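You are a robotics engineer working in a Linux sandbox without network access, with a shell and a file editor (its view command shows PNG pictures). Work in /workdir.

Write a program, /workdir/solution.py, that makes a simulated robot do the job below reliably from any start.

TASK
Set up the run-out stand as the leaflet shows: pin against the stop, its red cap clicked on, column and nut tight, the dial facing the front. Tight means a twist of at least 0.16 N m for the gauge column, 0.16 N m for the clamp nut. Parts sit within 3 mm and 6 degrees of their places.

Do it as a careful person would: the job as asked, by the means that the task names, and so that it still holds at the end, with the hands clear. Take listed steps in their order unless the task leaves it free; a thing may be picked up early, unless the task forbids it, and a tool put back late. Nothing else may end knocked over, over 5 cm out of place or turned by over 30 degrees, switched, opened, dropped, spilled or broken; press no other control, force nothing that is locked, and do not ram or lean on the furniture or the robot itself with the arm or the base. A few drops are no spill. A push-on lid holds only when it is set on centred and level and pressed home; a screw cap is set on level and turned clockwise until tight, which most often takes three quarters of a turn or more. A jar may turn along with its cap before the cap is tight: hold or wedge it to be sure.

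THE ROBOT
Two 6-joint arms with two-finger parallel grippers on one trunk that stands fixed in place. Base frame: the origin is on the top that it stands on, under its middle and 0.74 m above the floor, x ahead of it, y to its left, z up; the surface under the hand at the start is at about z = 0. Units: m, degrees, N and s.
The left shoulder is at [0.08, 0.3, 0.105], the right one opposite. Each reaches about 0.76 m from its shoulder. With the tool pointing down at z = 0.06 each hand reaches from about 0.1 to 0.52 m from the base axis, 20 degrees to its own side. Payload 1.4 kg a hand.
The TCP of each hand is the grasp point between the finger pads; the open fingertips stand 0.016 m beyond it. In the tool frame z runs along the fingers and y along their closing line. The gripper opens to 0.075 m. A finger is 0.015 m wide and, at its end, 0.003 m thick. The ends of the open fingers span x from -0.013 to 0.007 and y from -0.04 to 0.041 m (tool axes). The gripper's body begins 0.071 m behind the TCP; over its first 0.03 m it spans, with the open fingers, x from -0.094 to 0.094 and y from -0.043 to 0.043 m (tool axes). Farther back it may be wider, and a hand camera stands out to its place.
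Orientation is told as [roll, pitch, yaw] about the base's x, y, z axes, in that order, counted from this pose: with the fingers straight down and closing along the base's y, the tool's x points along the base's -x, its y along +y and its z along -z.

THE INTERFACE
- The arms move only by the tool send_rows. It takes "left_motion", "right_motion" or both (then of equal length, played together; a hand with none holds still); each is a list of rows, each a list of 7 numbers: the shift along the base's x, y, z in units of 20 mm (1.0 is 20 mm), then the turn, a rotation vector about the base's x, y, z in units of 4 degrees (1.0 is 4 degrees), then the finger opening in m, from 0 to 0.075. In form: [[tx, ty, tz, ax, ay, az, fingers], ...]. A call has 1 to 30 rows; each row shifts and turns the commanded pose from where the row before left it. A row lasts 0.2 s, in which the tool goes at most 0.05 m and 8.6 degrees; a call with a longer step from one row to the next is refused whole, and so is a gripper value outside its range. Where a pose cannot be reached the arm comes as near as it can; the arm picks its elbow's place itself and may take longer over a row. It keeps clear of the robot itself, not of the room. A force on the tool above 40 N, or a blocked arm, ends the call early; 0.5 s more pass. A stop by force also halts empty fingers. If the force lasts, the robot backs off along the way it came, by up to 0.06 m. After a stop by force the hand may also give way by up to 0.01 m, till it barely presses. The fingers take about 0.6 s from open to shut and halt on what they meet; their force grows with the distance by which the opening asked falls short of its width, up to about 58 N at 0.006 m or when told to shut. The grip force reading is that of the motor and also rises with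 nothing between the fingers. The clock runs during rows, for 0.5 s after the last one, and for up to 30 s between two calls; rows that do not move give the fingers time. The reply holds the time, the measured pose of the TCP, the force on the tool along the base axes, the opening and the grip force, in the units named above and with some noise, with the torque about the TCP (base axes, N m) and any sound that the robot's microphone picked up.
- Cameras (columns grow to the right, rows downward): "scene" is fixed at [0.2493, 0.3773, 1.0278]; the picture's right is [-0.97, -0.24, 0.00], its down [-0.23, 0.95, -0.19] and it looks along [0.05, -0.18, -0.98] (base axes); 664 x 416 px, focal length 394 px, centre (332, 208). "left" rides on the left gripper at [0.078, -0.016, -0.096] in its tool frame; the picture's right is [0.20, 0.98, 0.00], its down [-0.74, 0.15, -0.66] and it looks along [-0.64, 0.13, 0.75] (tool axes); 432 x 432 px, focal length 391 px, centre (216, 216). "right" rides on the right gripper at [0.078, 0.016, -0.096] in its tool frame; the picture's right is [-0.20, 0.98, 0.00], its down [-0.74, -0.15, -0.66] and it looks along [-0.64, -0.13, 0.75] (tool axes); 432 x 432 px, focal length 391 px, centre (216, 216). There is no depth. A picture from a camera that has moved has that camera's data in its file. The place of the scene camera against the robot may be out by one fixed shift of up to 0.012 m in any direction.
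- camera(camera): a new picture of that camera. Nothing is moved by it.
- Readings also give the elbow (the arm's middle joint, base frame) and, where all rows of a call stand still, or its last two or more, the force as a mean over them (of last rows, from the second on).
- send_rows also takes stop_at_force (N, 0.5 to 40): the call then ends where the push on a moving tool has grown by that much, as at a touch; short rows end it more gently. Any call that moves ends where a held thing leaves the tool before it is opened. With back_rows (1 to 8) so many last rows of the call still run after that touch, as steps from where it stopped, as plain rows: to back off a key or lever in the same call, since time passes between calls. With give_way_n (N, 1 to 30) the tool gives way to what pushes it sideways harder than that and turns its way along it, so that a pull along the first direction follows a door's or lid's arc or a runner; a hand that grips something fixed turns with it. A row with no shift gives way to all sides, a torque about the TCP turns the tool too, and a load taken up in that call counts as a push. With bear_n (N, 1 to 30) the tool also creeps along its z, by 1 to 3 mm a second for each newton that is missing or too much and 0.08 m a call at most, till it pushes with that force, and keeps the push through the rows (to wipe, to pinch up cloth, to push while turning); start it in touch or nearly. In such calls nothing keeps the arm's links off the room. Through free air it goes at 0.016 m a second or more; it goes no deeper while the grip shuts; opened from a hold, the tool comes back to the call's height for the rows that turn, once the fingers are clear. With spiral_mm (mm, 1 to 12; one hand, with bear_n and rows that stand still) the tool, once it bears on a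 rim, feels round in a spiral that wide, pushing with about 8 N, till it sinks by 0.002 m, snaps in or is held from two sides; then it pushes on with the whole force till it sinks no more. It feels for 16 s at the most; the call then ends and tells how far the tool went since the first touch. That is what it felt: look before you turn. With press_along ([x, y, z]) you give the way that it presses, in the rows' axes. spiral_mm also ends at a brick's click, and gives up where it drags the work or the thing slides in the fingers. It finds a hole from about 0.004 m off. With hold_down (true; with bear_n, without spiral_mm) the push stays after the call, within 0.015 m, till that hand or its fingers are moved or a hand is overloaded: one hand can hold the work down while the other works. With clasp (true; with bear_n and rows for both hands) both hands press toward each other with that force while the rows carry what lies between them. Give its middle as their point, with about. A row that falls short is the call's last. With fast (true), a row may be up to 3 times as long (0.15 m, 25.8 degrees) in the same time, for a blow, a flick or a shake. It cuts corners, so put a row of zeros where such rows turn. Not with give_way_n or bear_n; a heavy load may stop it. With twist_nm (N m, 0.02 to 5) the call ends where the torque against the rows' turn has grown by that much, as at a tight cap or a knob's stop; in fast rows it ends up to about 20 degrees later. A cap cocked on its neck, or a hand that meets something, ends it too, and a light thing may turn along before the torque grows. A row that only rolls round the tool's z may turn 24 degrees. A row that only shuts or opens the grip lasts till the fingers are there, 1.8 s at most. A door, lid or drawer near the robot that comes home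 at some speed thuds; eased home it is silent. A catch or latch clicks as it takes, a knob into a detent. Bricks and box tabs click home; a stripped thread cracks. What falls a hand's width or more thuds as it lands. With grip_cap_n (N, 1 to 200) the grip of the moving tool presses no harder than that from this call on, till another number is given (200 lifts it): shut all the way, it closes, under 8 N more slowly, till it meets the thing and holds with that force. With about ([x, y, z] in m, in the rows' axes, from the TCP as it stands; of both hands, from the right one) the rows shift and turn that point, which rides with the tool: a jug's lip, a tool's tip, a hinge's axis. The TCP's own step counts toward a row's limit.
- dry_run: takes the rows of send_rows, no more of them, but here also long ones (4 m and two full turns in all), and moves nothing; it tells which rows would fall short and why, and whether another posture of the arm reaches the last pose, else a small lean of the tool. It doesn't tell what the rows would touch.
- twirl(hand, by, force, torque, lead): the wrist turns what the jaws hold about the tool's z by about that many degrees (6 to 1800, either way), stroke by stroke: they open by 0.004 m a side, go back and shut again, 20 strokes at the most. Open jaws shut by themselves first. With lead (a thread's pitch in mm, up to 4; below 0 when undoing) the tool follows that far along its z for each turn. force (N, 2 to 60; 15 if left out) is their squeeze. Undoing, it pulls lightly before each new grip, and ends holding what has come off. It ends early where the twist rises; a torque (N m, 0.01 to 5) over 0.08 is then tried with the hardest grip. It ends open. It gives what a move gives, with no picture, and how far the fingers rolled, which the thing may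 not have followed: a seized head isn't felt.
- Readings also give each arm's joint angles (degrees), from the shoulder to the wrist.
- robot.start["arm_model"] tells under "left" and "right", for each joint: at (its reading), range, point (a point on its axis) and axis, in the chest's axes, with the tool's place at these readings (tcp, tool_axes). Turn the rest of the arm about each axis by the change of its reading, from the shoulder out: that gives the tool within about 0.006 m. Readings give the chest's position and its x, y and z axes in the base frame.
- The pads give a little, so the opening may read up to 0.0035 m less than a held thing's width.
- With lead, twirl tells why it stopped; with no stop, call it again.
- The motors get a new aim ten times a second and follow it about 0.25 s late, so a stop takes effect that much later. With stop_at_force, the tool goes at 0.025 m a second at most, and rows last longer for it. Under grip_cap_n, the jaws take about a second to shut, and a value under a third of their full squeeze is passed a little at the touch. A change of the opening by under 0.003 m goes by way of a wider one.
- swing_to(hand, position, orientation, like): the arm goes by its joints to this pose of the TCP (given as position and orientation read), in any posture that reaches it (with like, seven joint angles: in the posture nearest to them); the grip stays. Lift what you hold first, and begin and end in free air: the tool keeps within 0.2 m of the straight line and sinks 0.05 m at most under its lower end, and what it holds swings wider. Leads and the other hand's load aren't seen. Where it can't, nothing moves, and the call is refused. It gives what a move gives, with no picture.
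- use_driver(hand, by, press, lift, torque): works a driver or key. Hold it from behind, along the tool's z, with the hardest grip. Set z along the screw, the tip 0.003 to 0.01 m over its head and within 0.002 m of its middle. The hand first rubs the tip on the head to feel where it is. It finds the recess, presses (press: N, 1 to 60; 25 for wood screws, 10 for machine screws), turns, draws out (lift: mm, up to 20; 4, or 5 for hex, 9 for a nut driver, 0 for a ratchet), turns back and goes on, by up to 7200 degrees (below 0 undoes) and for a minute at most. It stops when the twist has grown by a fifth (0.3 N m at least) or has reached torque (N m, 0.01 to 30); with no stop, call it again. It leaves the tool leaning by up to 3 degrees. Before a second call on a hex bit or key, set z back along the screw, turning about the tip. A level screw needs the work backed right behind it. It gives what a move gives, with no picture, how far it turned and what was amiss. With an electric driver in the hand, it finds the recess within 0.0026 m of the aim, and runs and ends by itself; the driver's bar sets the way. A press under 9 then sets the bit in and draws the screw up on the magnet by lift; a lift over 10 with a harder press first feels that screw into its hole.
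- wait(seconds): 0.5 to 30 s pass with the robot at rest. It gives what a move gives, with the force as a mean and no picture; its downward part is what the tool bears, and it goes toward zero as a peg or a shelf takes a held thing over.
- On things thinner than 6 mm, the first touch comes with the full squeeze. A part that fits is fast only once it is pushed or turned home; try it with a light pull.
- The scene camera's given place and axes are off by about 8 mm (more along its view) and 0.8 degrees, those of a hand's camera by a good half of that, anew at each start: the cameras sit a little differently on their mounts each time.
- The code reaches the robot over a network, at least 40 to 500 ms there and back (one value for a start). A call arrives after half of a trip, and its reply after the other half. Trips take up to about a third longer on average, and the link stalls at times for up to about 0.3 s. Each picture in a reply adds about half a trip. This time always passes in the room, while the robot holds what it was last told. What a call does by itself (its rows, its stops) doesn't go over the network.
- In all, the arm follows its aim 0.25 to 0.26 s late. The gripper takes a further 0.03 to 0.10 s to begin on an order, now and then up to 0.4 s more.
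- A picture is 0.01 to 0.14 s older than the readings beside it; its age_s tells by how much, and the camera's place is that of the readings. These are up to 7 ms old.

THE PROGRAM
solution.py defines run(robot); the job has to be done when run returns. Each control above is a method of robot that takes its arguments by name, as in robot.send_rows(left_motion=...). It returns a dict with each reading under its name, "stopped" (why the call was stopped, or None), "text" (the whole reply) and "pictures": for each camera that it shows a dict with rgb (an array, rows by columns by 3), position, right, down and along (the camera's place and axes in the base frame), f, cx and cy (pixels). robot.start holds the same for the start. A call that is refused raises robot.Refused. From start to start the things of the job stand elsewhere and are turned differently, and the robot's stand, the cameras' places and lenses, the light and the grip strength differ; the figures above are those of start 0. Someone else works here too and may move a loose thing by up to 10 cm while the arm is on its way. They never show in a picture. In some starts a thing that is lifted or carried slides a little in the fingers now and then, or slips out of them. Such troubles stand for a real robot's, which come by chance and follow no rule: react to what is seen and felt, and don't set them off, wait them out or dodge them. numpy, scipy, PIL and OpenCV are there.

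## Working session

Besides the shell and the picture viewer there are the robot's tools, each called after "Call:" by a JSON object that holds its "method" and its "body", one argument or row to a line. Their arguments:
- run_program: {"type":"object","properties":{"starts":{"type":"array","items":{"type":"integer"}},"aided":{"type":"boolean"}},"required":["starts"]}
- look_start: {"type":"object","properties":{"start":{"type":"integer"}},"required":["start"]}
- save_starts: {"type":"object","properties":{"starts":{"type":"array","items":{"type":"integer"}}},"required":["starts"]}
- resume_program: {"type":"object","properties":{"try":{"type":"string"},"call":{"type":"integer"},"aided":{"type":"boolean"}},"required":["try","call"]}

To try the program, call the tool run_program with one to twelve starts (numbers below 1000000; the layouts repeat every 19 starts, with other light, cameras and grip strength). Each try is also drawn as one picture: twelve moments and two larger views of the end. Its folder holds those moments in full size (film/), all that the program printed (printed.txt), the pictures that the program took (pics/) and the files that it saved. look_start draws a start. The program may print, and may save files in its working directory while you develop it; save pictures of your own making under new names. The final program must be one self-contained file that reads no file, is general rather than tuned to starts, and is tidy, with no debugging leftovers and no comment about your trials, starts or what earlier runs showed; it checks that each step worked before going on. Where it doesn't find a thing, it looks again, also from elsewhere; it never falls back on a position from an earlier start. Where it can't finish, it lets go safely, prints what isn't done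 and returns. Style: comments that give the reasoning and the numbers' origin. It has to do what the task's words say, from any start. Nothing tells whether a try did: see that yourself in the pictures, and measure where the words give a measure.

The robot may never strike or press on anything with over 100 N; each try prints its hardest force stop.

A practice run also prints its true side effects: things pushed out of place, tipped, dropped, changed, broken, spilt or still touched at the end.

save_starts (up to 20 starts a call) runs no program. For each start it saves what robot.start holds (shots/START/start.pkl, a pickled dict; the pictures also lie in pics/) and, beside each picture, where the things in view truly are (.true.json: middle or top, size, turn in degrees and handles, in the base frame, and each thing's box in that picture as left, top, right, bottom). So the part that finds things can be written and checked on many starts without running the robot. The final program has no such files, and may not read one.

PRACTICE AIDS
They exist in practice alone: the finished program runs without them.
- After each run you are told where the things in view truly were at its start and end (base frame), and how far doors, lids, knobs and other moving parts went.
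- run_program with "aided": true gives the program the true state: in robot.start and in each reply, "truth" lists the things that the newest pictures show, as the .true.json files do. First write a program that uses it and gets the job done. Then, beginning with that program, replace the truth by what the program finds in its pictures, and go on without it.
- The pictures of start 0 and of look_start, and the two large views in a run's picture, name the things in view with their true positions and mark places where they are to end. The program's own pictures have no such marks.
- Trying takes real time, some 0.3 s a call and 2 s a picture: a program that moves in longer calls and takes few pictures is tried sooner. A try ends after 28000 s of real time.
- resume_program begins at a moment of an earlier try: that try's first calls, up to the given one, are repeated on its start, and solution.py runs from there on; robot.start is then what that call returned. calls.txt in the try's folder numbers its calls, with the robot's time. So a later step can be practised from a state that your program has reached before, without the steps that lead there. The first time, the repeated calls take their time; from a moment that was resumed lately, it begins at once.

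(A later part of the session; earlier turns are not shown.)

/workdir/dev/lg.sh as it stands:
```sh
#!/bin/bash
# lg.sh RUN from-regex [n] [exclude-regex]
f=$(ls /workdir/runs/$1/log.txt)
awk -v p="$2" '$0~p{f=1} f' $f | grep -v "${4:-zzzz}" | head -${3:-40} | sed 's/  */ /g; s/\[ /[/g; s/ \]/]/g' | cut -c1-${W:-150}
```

```bash
cd /workdir; cat src/f_bench.py src/i_job.py
```

```text
# ---------------------------------------------------------------- what is known to be where

# A place for a part: its pose, the direction from which it is entered, how far the part slides in,
# how much it is disliked, and the pose that the part then sinks into, if that is another.
Place = namedtuple('Place', 'pose way depth cost ends', defaults=[Z, 0, 0, None])


class Thing:
    """Loose, it has a key in the survey; fitted, a seat on the plate."""

    def __init__(self, kind):
        self.kind, self.key, self.seat = kind, None, None


class Bench:
    """The map of the table, as one hand sees it."""
    # Shares of a thing's edge: 0.65 to 0.9 are found where it is, up to 0.5 where it is half a width off.
    FAINT, GOOD, SURE = 0.3, 0.45, 0.56

    def __init__(self, hand, idle):
        self.hand, self.idle, self.survey, self.body = hand, idle, hand.survey, robot_body([hand, idle], [idle])
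        self.things, self.plate = [], Thing(PLATE)
        self.held, self.hold = None, None       # the thing in the hand, and its pose in the tool's frame
        self.unsure = Shape()                   # where things may stand that are not on the map
        self.spots = []                         # on the table, where no stranger lies
        self.phantoms = []                      # things and poses at which they were sought in vain
        self.scene_eye = None
        self.keys = itertools.count()

    def pose(self, thing):
        if thing is self.held:
            return self.hand.tool @ self.hold
        return self.survey.poses[thing.key] if thing.seat is None else self.pose(self.plate) @ thing.seat

    def loose(self, kind):
        return [thing for thing in self.things if thing.kind is kind and thing.seat is None]

    def poses(self, kind):
        return [self.pose(thing) for thing in self.loose(kind)]

    def fitted(self):
        return [thing for thing in self.things if thing.seat is not None]

    def gauge_arm(self):
        return next(thing for thing in self.fitted() if thing.kind is ARM)

    def swing(self):
        """How far along the pin the gauge arm's front hole lies from its place."""
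        return apply(self.gauge_arm().seat, ARM_FRONT)[0]

    def enter(self, thing, pose, covariance):
        """Put a thing on the map, or anew after it may have moved."""
        thing.key, thing.seat = next(self.keys), None
        self.survey.place(thing.key, pose, covariance)
        if thing not in self.things:
            self.things.append(thing)

    def stand(self, parts=None):
        """The plate and some or all of the parts on it, as one shape."""
        shape = Shape().join(PLATE.shape, np.eye(4))
        for thing in self.fitted() if parts is None else parts:
            shape.join(thing.kind.shape, thing.seat)
        return shape

    def solids(self, but=(), seen_from=np.eye(4)):
        shape = Shape()
        for thing in self.things:
            if thing not in but:
                shape.fill(thing.kind.shape, inv(seen_from) @ self.pose(thing))
        return shape

    def screens(self, view, but):
        """All that may hide something in a picture, in the camera's frame."""
        shape = self.solids([*but, self.held], self.survey.camera(view.q))
        if self.held and self.held not in but:
            shape.fill(self.held.kind.shape, inv(self.survey.mount) @ self.hold)
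        return shape

    def obstacles(self, but=()):
        shape = self.solids([*but, self.held]).fill(self.body, np.eye(4))
        for pose in self.poses(LEAFLET):
            shape.fill(WALL, pose)
        return shape

    def space(self, gap=None, loaded=True, but=()):
        load = shape_balls(self.held.kind.shape, self.hold) if self.held and loaded else None
        gap = max(self.hand.gap, self.hand.opening) if gap is None else gap
        return Space(self.hand, self.obstacles(but).fill(self.unsure, np.eye(4)), gap, load)

    def sunk(self, thing):
        """How far a thing must rise to be out of the holder."""
        foot = self.pose(thing)[:3, 3]
        inside = any(HOLDER.shape.distance(apply(inv(holder), foot + 0.005 * Z)) < -0.003 for holder in self.poses(HOLDER))
        return HOLDER_TOP * MM - foot[2] if inside else 0.0

    def free_spots(self, thing):
        """Three spots on the table with room for a leaning hand, at a distance where the arm is nimble."""
        obstacles, foot, spots = self.obstacles([thing]), self.hand.arm.foot, []

        def worth(spot):
            return min(obstacles.distance(spot + 0.01 * Z), 0.1) - 0.5 * abs(np.linalg.norm(spot - foot) - 0.29)

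        for spot in sorted(self.spots, key=worth, reverse=True):
            if len(spots) < 3 and all(np.linalg.norm(spot - other) > 0.08 for other in spots):
                spots.append(spot)
        return spots

    def rests(self, thing):
        """Places where a part can lie while the hand takes a new grip."""
        kind, obstacles, spots, places = thing.kind, self.obstacles([thing]), self.free_spots(thing), []
        if kind in (CAP, NUT):      # from a higher place the hand can take a low part from the side
            spots += [apply(holder, MM * np.array([x, 0, HOLDER_TOP])) for holder in self.poses(HOLDER) for x in (-62, -27, 35, 62)]
            spots += [apply(self.pose(self.plate), MM * np.array([x, 35, SEAT])) for x in (-72, 72)]
        for stance, period in kind.stances[kind in HOLES:]:     # those from the holder cannot stand by themselves
            for spot, heading in itertools.product(spots, np.arange(0, period, 30)):
                pose = frame(about(Z, heading), spot) @ stance
                points = apply(pose, np.concatenate(kind.shape.corners))
                points[:, 2] = np.maximum(points[:, 2], spot[2] + 0.009)
                rolls = len(kind.turns) >= ROUND and abs(stance[2, 2]) < 0.9
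                if obstacles.distance(points).min() > 0.007 and not (rolls and spot[2] > 0):
                    places.append(Place(pose, cost=9 * rolls))
        if kind is DIAL:            # in the gauge arm it can stand facing any way
            hole = self.pose(self.plate) @ shifted(dict(STEPS)[DIAL], self.swing() * X)
            places += [Place(hole @ frame(about(Z, heading)), Z, kind.depth, 2) for heading in range(30, 360, 30)]
        return places

    def makeshift_rests(self):
        """Poses just over the table for the held part, in which the hand needs hardly lean."""
        corners, places = np.concatenate(self.held.kind.shape.corners), []
        for spot, lean, height in itertools.product(self.free_spots(self.held), (0, 25), (0.002, 0.008, 0.016)):
            R = about(Z, bearing(spot - self.hand.arm.foot)) @ about(Y, -lean) @ DOWN @ self.hold[:3, :3]
            pose = frame(R, spot - R @ self.held.kind.middle * [1, 1, 0] + (height - (corners @ R[2]).min()) * Z)
            places.append(Place(pose, cost=100 + height / MM, ends=pose))
        return places

    def unexplained(self, view, thing):
        """A picture without the edges of the other things on the map, which a lost one might be taken for."""
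        eye, traces = self.survey.camera(view.q), []
        for other in self.things:
            if other is not thing and other is not self.held and other.seat is None:
                whole = other is self.plate
                parts = [part for part in self.fitted() if whole and part is not thing]
                shape, screens = self.stand(parts) if whole else other.kind.shape, self.screens(view, [thing, other, *parts])
                seen = inv(eye) @ self.pose(other)
                if view.shows(apply(seen, other.kind.middle), other.kind.radius):
                    match = other.kind in (PLATE, HOLDER) and view.match(shape, seen, doubt(2, 0.5), screens, 1)
                    seen = match.pose if match and match.score > self.GOOD else seen
                    points, normals, _ = view.trace(shape, seen, screens)
                    traces.append((apply(seen, points), normals))
        return view.without(traces)

    def sight(self, view, thing, least=GOOD, off=0):
        """Look for a loose thing, or the whole stand, where the map has it, or some mm off; a good match refines the map."""
        whole = thing is self.plate
        shape = self.stand() if whole else thing.kind.shape
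        expected, covariance = self.survey.expect(view.q, thing.key)
        spread = in_axes(doubt([off, off, 0.4 * off], [0.1 * off, 0.1 * off, 0.5 * off]), self.pose(thing)[:3, :3])
        match = view.match(shape, expected, covariance + spread, self.screens(view, [thing] + (self.fitted() if whole else [])))
        if match: log('  sight', thing.kind.name, 'score %.2f len %d' % (match.score, match.length), six(offset(expected, match.pose)), snap(thing.kind.name, view, [(shape, match.pose)]))  #dbg
        if match and match.score > least:
            if off:
                self.enter(thing, self.pose(thing), spread)
            self.survey.add(thing.key, view.q, match)
            return match

    def hidden(self, view, thing):
        """Whether other things hide most of a thing in a picture."""
        seen = inv(self.survey.camera(view.q)) @ self.pose(thing)
        behind, alone = (view.trace(thing.kind.shape, seen, screens)[2].sum() for screens in (self.screens(view, [thing]), None))
        return behind < 0.6 * alone

    def way_round(self, view, thing, seen):
        """By how many edge points a picture speaks for a part at a pose, and against it lying end for end."""
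        (edges, reverse), screens = TELLTALES[thing.kind], self.screens(view, [thing])
        matches = [view.match(edges, pose, doubt(0.4, 0.1), screens, 1) for pose in (seen, seen @ reverse)]
        return sum(sign * (match.score - self.GOOD) * match.length for sign, match in zip((1, -1), matches) if match)

    def inspect(self, target, heading, slant, distance):
        """A picture of a point, from a heading (0 is the arm's side) and a slant from the vertical."""
        toward = about(Z, bearing(self.hand.arm.foot - target) + heading) @ about(Y, slant) @ Z
        if any(self.space().go(T) for T in self.space(OPEN).viewpoints(target, toward, distance)[:3]):
            return self.wide_look()

    def wide_look(self):
        if not self.held and self.hand.opening < OPEN:      # open fingers hide less
            self.hand.grip(OPEN)
        return self.hand.look()

    def scene(self):
        return View(self.hand.robot.camera(camera='scene')['pictures']['scene'])

    def watch(self, view=None):
        """Raise Missing if a picture shows bare mat where the map has a thing: it may now stand in the way."""
        eye = self.survey.camera(view.q) if view else self.scene_eye
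        if eye is None:
            return
        view = view or self.scene()
        for thing in self.things:
            kind, seen = thing.kind, inv(eye) @ self.pose(thing)
            # A pin or a rod mirrors the mat too well for this test.
            if thing.seat is None and thing is not self.held and kind not in (PIN, ROD, LEAFLET):
                if view.shows(apply(seen, kind.middle), -kind.radius):
                    mask = view.cover(kind.shape, seen)
                    share = (view.colours[cv2.dilate(mask, np.ones((7, 7))) > 0] != MAT).sum() / mask.sum()
                    if share < 0.3: log('   watch', kind.name, 'scene' if view.q is None else 'hand', '%.2f' % share)  #dbg
                    if share < (0.5 if kind in (PLATE, HOLDER) else 0.03):
                        raise Missing(thing)


# ---------------------------------------------------------------- the job

class Job:
    """Goes through the leaflet's steps, and makes good what goes wrong on the way."""
    TRIES = 10      # for one step

    def __init__(self, robot):
        self.robot, self.hands = robot, [Hand(robot, side) for side in ('left', 'right')]
        self.bench = self.finder = self.fitter = None
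        self.parts = {}     # the thing that serves for each step, once it is chosen
        self.askew = set()  # the steps whose parts look a little off and cannot be taken out again

    def begin(self):
        """Find the work, with the arm that is nearer to it."""
        for hand in self.hands:
            hand.draw_in()
        feet, known = np.array([hand.arm.foot for hand in self.hands]), robot_body(self.hands, self.hands)
        scene = View(self.robot.camera(camera='scene')['pictures']['scene'])
        leaflet, middle = in_scene(scene, LEAFLET, known, feet), np.array([0.3, 0, 0])
        if leaflet is not None:
            known.fill(LEAFLET.shape, leaflet).fill(WALL, leaflet)
            middle = apply(leaflet, -0.29 * Y)      # the work lies in front of it
        plate = in_scene(scene, PLATE, known, feet)
        middle = middle if plate is None else plate[:3, 3]
        for hand in sorted(self.hands, key=lambda hand: np.linalg.norm(hand.arm.foot - middle)):
            log('arm', hand.side, middle, leaflet is not None and show(leaflet))  #dbg
            self.bench = Bench(hand, self.hands[hand is self.hands[0]])
            self.finder, self.fitter = Finder(self.bench, middle), Fitter(self.bench)
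            if leaflet is not None:
                self.bench.enter(Thing(LEAFLET), leaflet, doubt([20, 20, 0.5], [0.3, 0.3, 2]))
            if self.finder.first():
                return
        raise Setback('no base plate is to be seen within reach')

    def recover(self, trouble, seat, attempt):
        """Get the hand clear and the map right; where trouble comes again, the part gets a shove or a new grip."""
        bench, hand, fitter = self.bench, self.bench.hand, self.fitter
        lost, hints = getattr(trouble, 'thing', None), []
        if isinstance(trouble, Dropped):
            lost, width, hand.width = bench.held, hand.width, None
            hints = [bench.survey.poses[lost.key], bench.pose(bench.plate) @ seat]
            bench.enter(lost, bench.pose(lost), doubt(5, 5))
            bench.held = None
            hand.grip(width + PLAY / 2)
        elif lost in bench.things:
            bench.phantoms.append((lost, bench.pose(lost)))
        fitter.withdraw()
        if isinstance(trouble, Cornered) and attempt > 1:
            lost = trouble.cornered
            fitter.shove(lost)
        if lost:
            self.finder.again(lost, bench.pose(lost), hints)
            fitter.looked_for = lost
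        elif bench.held and attempt % 2 == 0:
            fitter.put_away(seat)

    def step(self, number, trouble=None):
        (kind, seat), bench = STEPS[number], self.bench
        if number not in self.parts:
            goal = apply(bench.pose(bench.plate), seat[:3, 3])
            self.parts[number] = min(bench.loose(kind), key=lambda thing: np.linalg.norm(bench.pose(thing)[:3, 3] - goal))
        thing, bench.hand.barred = self.parts[number], []
        for attempt in range(self.TRIES):
            log('STEP', number, kind.name, trouble or '', 't=%.0f' % bench.hand.reply['time']); dump(bench, number, attempt)  #dbg
            try:
                if trouble:
                    print('%s: %.80s' % (kind.name, trouble))
                    self.recover(trouble, seat, attempt)
                    if not bench.held and not isinstance(trouble, (Missing, Cornered)):     # the mishap may have upset other parts
                        self.check(number)
                if thing not in bench.things:
                    raise Missing(thing)
                self.fitter.fit(thing, seat)
                return attempt == 0
            except Setback as setback:
                trouble = setback
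            if isinstance(trouble, Cornered) and alike(kind, bench.pose(thing), bench.pose(bench.plate) @ seat, 0.008):
                thing.seat = seat       # it is built in, and a shove would upset the rest
                self.askew.add(number)
                return False
        raise GivenUp('gave up on the ' + kind.name)

    def check(self, steps):
        """Look the stand over from both sides, and fit anew what has left its place since one of the first steps."""
        bench, fitter = self.bench, self.fitter
        # What is screwed on, or has the column through it, cannot be knocked off.
        doubtful = {number: self.parts[number] for number in range(steps)
                    if STEPS[number][0] in (VEE, STOP, PIN, CAP, DIAL) and number not in self.askew}
        for heading in -45, 45:
            view = doubtful and bench.inspect(apply(bench.pose(bench.plate), 0.07 * Z), heading, 50, 0.28)
            for number, thing in list(doubtful.items()) if view else ():
                # The cap gets a closer look, as it shows best whether the pin still lies against the stop.
                if thing.kind is not CAP and fitter.measure(view, thing, STEPS[number][1])[1] < give(thing.kind):
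                    del doubtful[number]
        log('doubtful', list(doubtful))  #dbg
        for number, thing in doubtful.items():
            try:
                fitter.confirm(thing, STEPS[number][1])
            except Setback as setback:
                self.step(number, setback)

    def work(self):
        self.begin()
        for number in range(len(STEPS)):
            if not self.step(number) or number == len(STEPS) - 1:     # a part that fell may have hit another
                self.check(number + 1)

    def finish(self):
        """Put down what the hand still holds, and draw it clear."""
        bench = self.bench
        for _ in range(4 if bench else 0):
            try:
                self.fitter.withdraw()
                if bench.held:
                    self.fitter.set_down(bench.rests(bench.held))
                if bench.space().reach(np.r_[bench.hand.q[0], Hand.DRAWN_IN]):
                    return
            except Dropped:
                bench.held = bench.hand.width = None
            except Setback as setback:
                print(setback)
                bench.scene_eye = None      # a thing that has been moved need not be found any more


def run(robot):
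    job = Job(robot)
    try:
        job.work()
    except (Setback, GivenUp, robot.Refused) as setback:
        print(setback)
    finally:
        job.finish()
    done = {number for number, thing in job.parts.items() if thing.seat is not None} - job.askew
    undone = [kind.name for number, (kind, _) in enumerate(STEPS) if number not in done]
    print('Not in place: ' + ', '.join(undone) if undone else 'The stand is set up.')
    log('END', undone, judge(job))  #dbg
```

```bash
cd /workdir; W=200 dev/lg.sh 030_start5 'STEP 7' 75 'slide|tempered'
```

```text
[1233] STEP 7 guide rod t=962
[1233] plan guide rod direct 0.6
[1238] pick guide rod [0. 0. 80.] [180. 30. 180.] [-4. 34. 46. 72. 4. 5.]
[1239] sight holder score 0.83 len 78 [-0.4 0.35 -0.92 0.18 0.07 -0.01] 149
[1239] sight guide rod score 0.51 len 84 [-0.22 0.34 0.17 0.87 0.06 -0.59] 150
[1244] gripped 0.0089 55.7 [1.48 -0.33 2.58 -0.11 -0.17 0.06]
[1245] drawn 12 [-2.7 0.2 -1.1] [0.01 -0.04 -0.02]
[1247] drawn 42 [-2.3 0.2 -2.3] [-0.02 -0.06 -0.01]
[1249] hold score 0.63 len 85 [0.6 0.26 0.5 0.64 1.16 -0.39] tilt 2.7 z 103.9 [(1, 104)] 151
[1258] hold score 0.85 len 85 [0.6 0.03 0.56 0.13 1.36 -0.08] tilt 0.7 z 80.7 [(1, 82)] 152
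[1258] plate score 0.78 len 268 [0.99 0.05 -0.56 0.28 -0.17 0.02] 153
[1258] tempered [1.02 -0.14 -0.47 0.14 -0.17 0.06]
[1258] miss [1.23 -1.16 -7.97 -0.96 -0.16 0.16]
[1264] hold score 0.81 len 81 [1.62 0.09 0.78 0.13 -0.6 -0.08] tilt 2.3 z 72.5 [(2, 74)] 154
[1265] plate score 0.78 len 276 [0.26 -0.49 -0.65 0.24 -0.17 0.13] 155
[1265] tempered [0.28 -0.65 -0.59 0.12 -0.15 0.16]
[1265] miss [-1.12 2. 0.08 1.4 1.73 0.16]
[1271] hold score 0.85 len 84 [0.63 -0.06 0.63 0.02 1.23 -0.01] tilt 2.2 z 72.9 [(0, 74)] 156
[1272] plate score 0.78 len 282 [1.07 -0.15 -0.7 0.17 -0.18 0.02] 157
[1272] tempered [1.1 -0.33 -0.61 0.07 -0.18 0.04]
[1272] miss [0.26 -1.35 -0.39 -1.59 -1.54 0.15]
[1277] slide level 13.0 short 14.6 [0.3 -0.7 0.] [0.3 0. 0.1] [-1.3 0.5 5.7]
[1278] slide level 11.0 short 13.9 [0. -0.6 0.] [0.3 0.3 -0.] [-3.1 2.8 12.8]
[1280] slide push 5 short 14.3 [0.6 -0.1 -0.] [0.1 -0.2 -0.] [-1.6 1.4 6.2]
[1282] slide push 10 short 14.0 [0.2 0.4 -0.] [0. -0.1 -0.2] [0.2 0.8 9.2]
[1284] slide push 15 short 13.4 [-0.2 0.6 -0.] [-0. 0.1 -0.1] [-1.1 1.3 13.8]
[1286] hold score 0.76 len 76 [-0.31 -0.11 -0.13 -0.02 -0.63 0.03] tilt 2.0 z 72.2 [(1, 58)] 158
[1286] insert guide rod 0 short 14.6 False
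[1292] hold score 0.76 len 81 [0.53 -0.08 0.5 0.02 -0.59 -0.] tilt 2.2 z 77.0 [(1, 63)] 159
[1292] plate score 0.78 len 270 [0.48 -0.49 -0.73 0.11 -0.1 0.08] 160
[1292] tempered [0.54 -0.62 -0.65 0.03 -0.12 0.1]
[1292] miss [-2.65 2.18 -4.52 1.38 1.74 0.01]
[1303] hold score 0.78 len 84 [-0.12 -0.01 -0.19 0.2 1.22 -0.11] tilt 1.4 z 74.1 [(3, 59)] 161
[1303] plate score 0.80 len 277 [-0.3 -1.35 -0.88 0.05 -0.07 0.31] 162
[1303] tempered [-0.27 -1.42 -0.87 -0.01 -0.11 0.28]
[1303] miss [-0.45 0.71 -1.84 -0.73 -1.05 0.1]
[1312] hold score 0.75 len 76 [-0.67 -0.02 -0.27 0.14 0.58 -0.08] tilt 0.8 z 73.4 [(1, 58)] 163
[1312] plate score 0.78 len 283 [0.33 -1.34 -1.17 -0.1 -0.04 0.08] 164
[1312] tempered [0.38 -1.38 -1.13 -0.13 -0.08 0.08]
[1312] miss [-1.46 1.41 -1.41 0.61 0.58 -0.15]
[1325] hold score 0.77 len 82 [1.09 -0.21 1.04 0.01 0.26 0.01] tilt 0.6 z 70.7 [(2, 58)] 165
[1325] plate score 0.79 len 271 [0.03 -2.13 -1.75 -0.1 -0.15 0.15] 166
[1325] tempered [0.13 -2.26 -1.66 -0.17 -0.17 0.19]
[1325] miss [-1.49 1.28 0.78 0.25 0.78 0.08]
[1335] hold score 0.78 len 83 [1.24 -0.2 0.94 0.06 0.96 -0.01] tilt 0.3 z 71.6 [(2, 58)] 167
[1336] plate score 0.79 len 281 [-0.69 -1.92 -1.14 -0.02 -0.01 0.39] 168
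[1336] tempered [-0.65 -1.95 -1.15 -0.07 -0.08 0.32]
[1336] miss [-0.14 0.25 0.46 -0.16 -0.08 0.14]
[1343] slide level 13.1 short 14.3 [0. -0.8 0.] [0.2 0.2 0.2] [-2.3 -0.5 7.1]
[1344] slide level 11.1 short 13.5 [0.5 -0.6 -0.] [0.1 0.1 0.1] [-2.9 1.1 13.7]
[1346] slide push 5 short 13.7 [0.4 -0.1 -0.] [0.1 0.1 -0.1] [-1.7 0.2 11.1]
[1348] slide push 10 short 13.3 [0.1 0.3 -0.] [0.1 -0.2 -0.1] [-1.2 -0.1 13.2]
[1350] slide push 15 short 11.7 [-0.8 0.1 0.] [0.1 -0. 0.] [-0.7 -0.2 15.7]
[1351] slide push 15 short 10.8 [-1. 0.5 0.] [-0. -0.3 -0.1] [-3.6 0. 16.4]
[1353] hold score 0.76 len 67 [-0.41 0.02 -0.56 0.15 -0.99 -0.09] tilt 1.7 z 69.6 [(1, 58)] 169
[1387] KEYS {'the left tool went since the first touch': [-0.0013, -0.0002, 0.0]}
[1387] STOP [-0.3 -0.9 6.2] 0.0088
[1389] slide level 14.1 short 15.4 [-0.2 0.8 -0.] [0.2 0.1 -0.] [-2.6 0.8 15.8]
[1390] slide level 12.1 short 13.4 [-1. 0.5 0.] [0.1 -0.2 -0.1] [-2.4 0.9 17.2]
[1392] slide level 10.1 short 12.5 [-0.3 0.6 -0.] [0.3 -0.2 -0.3] [-4.9 1.2 22.7]
[1395] slide push 5 short 12.7 [-0.3 -0. 0.] [0.3 -0.1 -0.4] [-3.6 0.9 17.8]
[1397] slide push 10 short 12.2 [-0.8 0.6 0.] [0.3 -0.1 -0.4] [-2.3 0.6 21.6]
[1399] slide push 15 short 10.3 [-2.1 1.5 0.] [0.1 -0.6 -0.4] [-3.7 0.8 21.8]
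[1401] slide push 15 short 9.8 [-2. 1.5 0.] [0.1 -0.4 -0.5] [-4.5 -0.8 27.7]
[1401] insert guide rod 1 short 9.8 False
[1409] hold score 0.77 len 77 [0.95 -0.15 0.76 0.08 0.46 -0.04] tilt 1.2 z 75.4 [(3, 62)] 170
[1409] plate score 0.78 len 269 [-0.42 -1.18 -0.84 0.18 -0.1 0.28] 171
[1409] tempered [-0.39 -1.3 -0.79 0.07 -0.12 0.29]
[1409] miss [-2.85 2.06 -3.01 0.89 0.42 -0.52]
[1419] hold score 0.77 len 82 [1.03 -0.1 1.06 0.08 0.72 -0.04] tilt 0.5 z 73.2 [(3, 60)] 172
[1420] plate score 0.80 len 269 [-0.57 -1.63 -1.09 -0.05 0.06 0.11] 173
[1420] tempered [-0.48 -1.68 -1.04 -0.12 -0.01 0.15]
[1420] miss [-2.19 1.94 -1.06 0.37 0.42 0.06]
[1430] hold score 0.77 len 78 [0.41 -0.09 0.44 0.08 1.04 -0.04] tilt 0.6 z 73.5 [(2, 59)] 174
[1431] plate score 0.80 len 265 [-0.64 -1.74 -1.13 -0.02 0.02 0.21] 175
```

```bash
cd /workdir; grep -E 'shove|STEP' runs/030_start7/log.txt | cut -c1-260; echo; grep -E 'shove|STEP 8' runs/030_start11/log.txt | cut -c1-260; echo;  grep -E 'shove|STEP 8' runs/030_start18/log.txt | cut -c1-260
```

```text
[ 540] STEP 0 vee block  t=276
[ 583] STEP 1 vee block  t=328
[ 599] STEP 1 vee block the part has slipped out of the fingers t=353
[ 723] STEP 2 end stop  t=480
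[ 788] STEP 3 test pin  t=558
[ 856] STEP 4 red cap  t=634
[ 917] STEP 5 gauge column  t=714
[1121] STEP 6 height sleeve  t=940
[1192] STEP 7 guide rod  t=1013
[1245] STEP 8 gauge arm  t=1072
[1246] STEP 8 gauge arm no grip on the gauge arm is within reach t=1072
[1247] STEP 8 gauge arm no grip on the gauge arm is within reach t=1072
[1259]   shove [ 65.1 142.4   0. ] [  0.   -0.  162.5] [ 25.  119.9  18.6] [160.    0.    1.9] [ 58.19 -18.3    0.  ] [ 87.  138.7   0. ] [   0.    -0.  -157.3]
[1289] STEP 8 gauge arm no grip on the gauge arm is within reach t=1114
[1302]   shove [ 64.6 142.5   0.3] [  0.4  -0.3 162.3] [ 24.4 120.2  18.6] [160.    0.    1.7] [ 58.11 -18.56   0.  ] [ 86.4 138.7   0.3] [   0.4   -0.3 -157.5]
[1329] STEP 8 gauge arm no grip on the gauge arm is within reach t=1164
[1339]   shove [ 64.3 142.5   0.3] [  0.4  -0.3 162.2] [ 24.1 120.2  18.6] [160.    0.    1.6] [ 58.09 -18.61   0.  ] [ 86.1 138.6   0.3] [   0.4   -0.3 -157.6]
[1363] STEP 8 gauge arm no grip on the gauge arm is within reach t=1208
[1375]   shove [ 64.4 142.3   0.2] [  0.3  -0.3 162.2] [ 24.2 120.   18.6] [160.    0.    1.7] [ 58.1 -18.6   0. ] [ 86.3 138.5   0.2] [   0.3   -0.3 -157.6]
[1399] STEP 8 gauge arm no grip on the gauge arm is within reach t=1253
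[1408]   shove [ 66.7 142.2   0.3] [  0.3  -0.2 165.2] [ 27.9 117.8  18.6] [160.    0.    2.5] [ 58.99 -15.55   0.  ] [ 88.7 139.5   0.3] [   0.3   -0.2 -154.6]
[1519] STEP 9 clamp nut  t=1402
[1901] STEP 10 dial gauge  t=1694

[1219] STEP 8 gauge arm  t=878
[1220] STEP 8 gauge arm no grip on the gauge arm is within reach t=878
[1221] STEP 8 gauge arm no grip on the gauge arm is within reach t=878
[1233]   shove [ 70.9 132.6   0.1] [ -0.1   0.3 167.3] [ 41.3 143.7  18.6] [160.    0.    3.7] [ 59.5  -13.42   0.  ] [118.8 121.8   0.1] [ -0.1   0.3 167.3]
[1263] STEP 8 gauge arm no grip on the gauge arm is within reach t=913
[1275]   shove [ 71.1 132.2   0.2] [  0.1   0.  167.1] [ 41.6 143.4  18.7] [-169.7   17.2  125.3] [ 59.46 -13.6    0.  ] [119.  121.2   0.2] [  0.1   0.  167.1]
[1328] STEP 8 gauge arm the part has slipped out of the fingers t=990

[1146] STEP 8 gauge arm  t=803
[1147] STEP 8 gauge arm no grip on the gauge arm is within reach t=803
[1148] STEP 8 gauge arm no grip on the gauge arm is within reach t=803
[1158]   shove [109.8 192.7   0. ] [  0.1  -0.2 153.4] [ 60.9 157.   19.4] [-180.     0.   174.9] [45.92  2.72  0.  ] [130.3 205.3   0. ] [  0.1  -0.2 174.2]
```

```bash
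cd /workdir; awk '/STEP 8/{f=1} /STEP 9/{f=0} f' runs/030_start7/log.txt | cut -c1-220 | grep -v -E 'tempered|slide' | head -70; sed -n 1255,1295p runs/030_start7/calls.txt | cut -c1-250
```

```text
[1245] STEP 8 gauge arm  t=1072
[1245]  plan gauge arm direct inf
[1246] STEP 8 gauge arm no grip on the gauge arm is within reach t=1072
[1246]  plan gauge arm direct inf
[1247] STEP 8 gauge arm no grip on the gauge arm is within reach t=1072
[1259]   shove [ 65.1 142.4   0. ] [  0.   -0.  162.5] [ 25.  119.9  18.6] [160.    0.    1.9] [ 58.19 -18.3    0.  ] [ 87.  138.7   0. ] [   0.    -0.  -157.3]
[1264]    KEYS {'stopped in row 7 (left hand)': "the force on the tool changed by as much as was asked; the commanded pose now lies on the row's line, as far along as the tool got"}
[1264]    STOP stopped in row 7 (left hand): the force on the tool changed by as much as was asked; the commanded pose now lies on the row's line, as far along as the tool got [-0.6  5.3 10.3] 0.0
[1284]  rank gauge arm 2 14 [0.74, 0.5] [ 64.9 142.4   0.4] [  0.3  -0.3 162.4]
[1284]   found gauge arm [ 65. 142.   8.] TRUE [([0.059, 0.143, 0.008], 163.0, 0)] 132
[1284]   sight gauge arm score 0.81 len 276 [-0.66 -1.1   0.5   0.03 -0.14  0.12] 133
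[1285]   way round gauge arm 109.7
[1285]   way round gauge arm 109.7
[1285]   way round gauge arm 109.7
[1285]   way round gauge arm 109.7
[1285]   truly [([0.059, 0.143, 0.008], 163.0, 0)]
[1285]  plan gauge arm direct inf
[1289] STEP 8 gauge arm no grip on the gauge arm is within reach t=1114
[1302]   shove [ 64.6 142.5   0.3] [  0.4  -0.3 162.3] [ 24.4 120.2  18.6] [160.    0.    1.7] [ 58.11 -18.56   0.  ] [ 86.4 138.7   0.3] [   0.4   -0.3 -157.5]
[1306]    KEYS {'stopped in row 8 (left hand)': "the force on the tool changed by as much as was asked; the commanded pose now lies on the row's line, as far along as the tool got"}
[1306]    STOP stopped in row 8 (left hand): the force on the tool changed by as much as was asked; the commanded pose now lies on the row's line, as far along as the tool got [-1.7  5.6 10.6] 0.0
[1324]  rank gauge arm 2 10 [0.75, 0.53, 0.31, 0.31] [ 64.7 142.3   0.2] [  0.2  -0.4 162.5]
[1324]   found gauge arm [ 65. 142.   8.] TRUE [([0.059, 0.143, 0.008], 163.0, 0)] 134
[1325]   sight gauge arm score 0.83 len 265 [-1.04 -0.77  0.43  0.06 -0.14  0.3 ] 135
[1325]   way round gauge arm 106.3
[1325]   way round gauge arm 106.3
[1325]   way round gauge arm 106.3
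[1325]   way round gauge arm 106.3
[1325]   truly [([0.059, 0.143, 0.008], 163.0, 0)]
[1325]  plan gauge arm direct inf
[1329] STEP 8 gauge arm no grip on the gauge arm is within reach t=1164
[1339]   shove [ 64.3 142.5   0.3] [  0.4  -0.3 162.2] [ 24.1 120.2  18.6] [160.    0.    1.6] [ 58.09 -18.61   0.  ] [ 86.1 138.6   0.3] [   0.4   -0.3 -157.6]
[1342]    KEYS {'stopped in row 8 (left hand)': "the force on the tool changed by as much as was asked; the commanded pose now lies on the row's line, as far along as the tool got"}
[1342]    STOP stopped in row 8 (left hand): the force on the tool changed by as much as was asked; the commanded pose now lies on the row's line, as far along as the tool got [-1.1  4.4 10.3] 0.0001
[1359]  rank gauge arm 2 14 [0.75, 0.53, 0.3, 0.29] [ 64.3 142.3   0.2] [  0.2  -0.4 162.3]
[1359]   found gauge arm [ 64. 142.   8.] TRUE [([0.059, 0.143, 0.008], 163.0, 0)] 136
[1359]   sight gauge arm score 0.82 len 266 [ 0.01 -0.23  0.21  0.01 -0.25 -0.08] 137
[1360]   way round gauge arm 107.0
[1360]   way round gauge arm 107.0
[1360]   way round gauge arm 107.0
[1360]   way round gauge arm 107.0
[1360]   truly [([0.059, 0.143, 0.008], 163.0, 0)]
[1360]  plan gauge arm direct inf
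[1363] STEP 8 gauge arm no grip on the gauge arm is within reach t=1208
[1375]   shove [ 64.4 142.3   0.2] [  0.3  -0.3 162.2] [ 24.2 120.   18.6] [160.    0.    1.7] [ 58.1 -18.6   0. ] [ 86.3 138.5   0.2] [   0.3   -0.3 -157.6]
[1380]    KEYS {'stopped in row 11 (left hand)': "the force on the tool changed by as much as was asked; the commanded pose now lies on the row's line, as far along as the tool got"}
[1380]    STOP stopped in row 11 (left hand): the force on the tool changed by as much as was asked; the commanded pose now lies on the row's line, as far along as the tool got [-1.1  4.2 10.8] 0.0
[1396]  rank gauge arm 2 11 [0.75, 0.51, 0.5, 0.3] [ 67.3 142.    0.1] [  0.1  -0.3 165.5]
[1396]   found gauge arm [ 67. 142.   8.] TRUE [([0.062, 0.143, 0.008], 166.0, 0)] 138
[1396]   sight gauge arm score 0.84 len 266 [-1.36 -0.94  0.44  0.02 -0.05  0.35] 139
[1396]   way round gauge arm 105.2
[1396]   way round gauge arm 105.2
[1396]   way round gauge arm 105.2
[1396]   way round gauge arm 105.2
[1396]   truly [([0.062, 0.143, 0.008], 166.0, 0)]
[1396]  plan gauge arm direct inf
[1399] STEP 8 gauge arm no grip on the gauge arm is within reach t=1253
[1408]   shove [ 66.7 142.2   0.3] [  0.3  -0.2 165.2] [ 27.9 117.8  18.6] [160.    0.    2.5] [ 58.99 -15.55   0.  ] [ 88.7 139.5   0.3] [   0.3   -0.2 -154.6]
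[1430]  rank gauge arm 2 14 [0.75, 0.66, 0.48] [ 93.3 141.2   0.3] [   0.2   -0.7 -157.2]
[1430]   found gauge arm [ 93. 141.   8.] TRUE [([0.089, 0.143, 0.008], -157.0, 0)] 140
[1430]   sight gauge arm score 0.82 len 269 [ 1.44  0.8   0.68  0.21 -0.68 -0.09] 141
[1431]   way round gauge arm 114.3
[1431]   way round gauge arm 114.3
[1431]   way round gauge arm 114.3
[1431]   way round gauge arm 114.3
[1431]   truly [([0.089, 0.143, 0.008], -157.0, 0)]
[1431]  plan gauge arm direct 5.0
[1439]  pick gauge arm [-0.  30.6 18.9] [-180.   10.  -90.] [-75. -19. 120.  70.  -1.  -8.]
[1440]   sight gauge arm score 0.86 len 177 [-0.27  0.34  0.18 -0.11  0.31 -0.05] 142
[1445]   gripped 0.0296 51.6 [ 0.17 -0.3   0.96 -0.19  0.22 -0.16]
```

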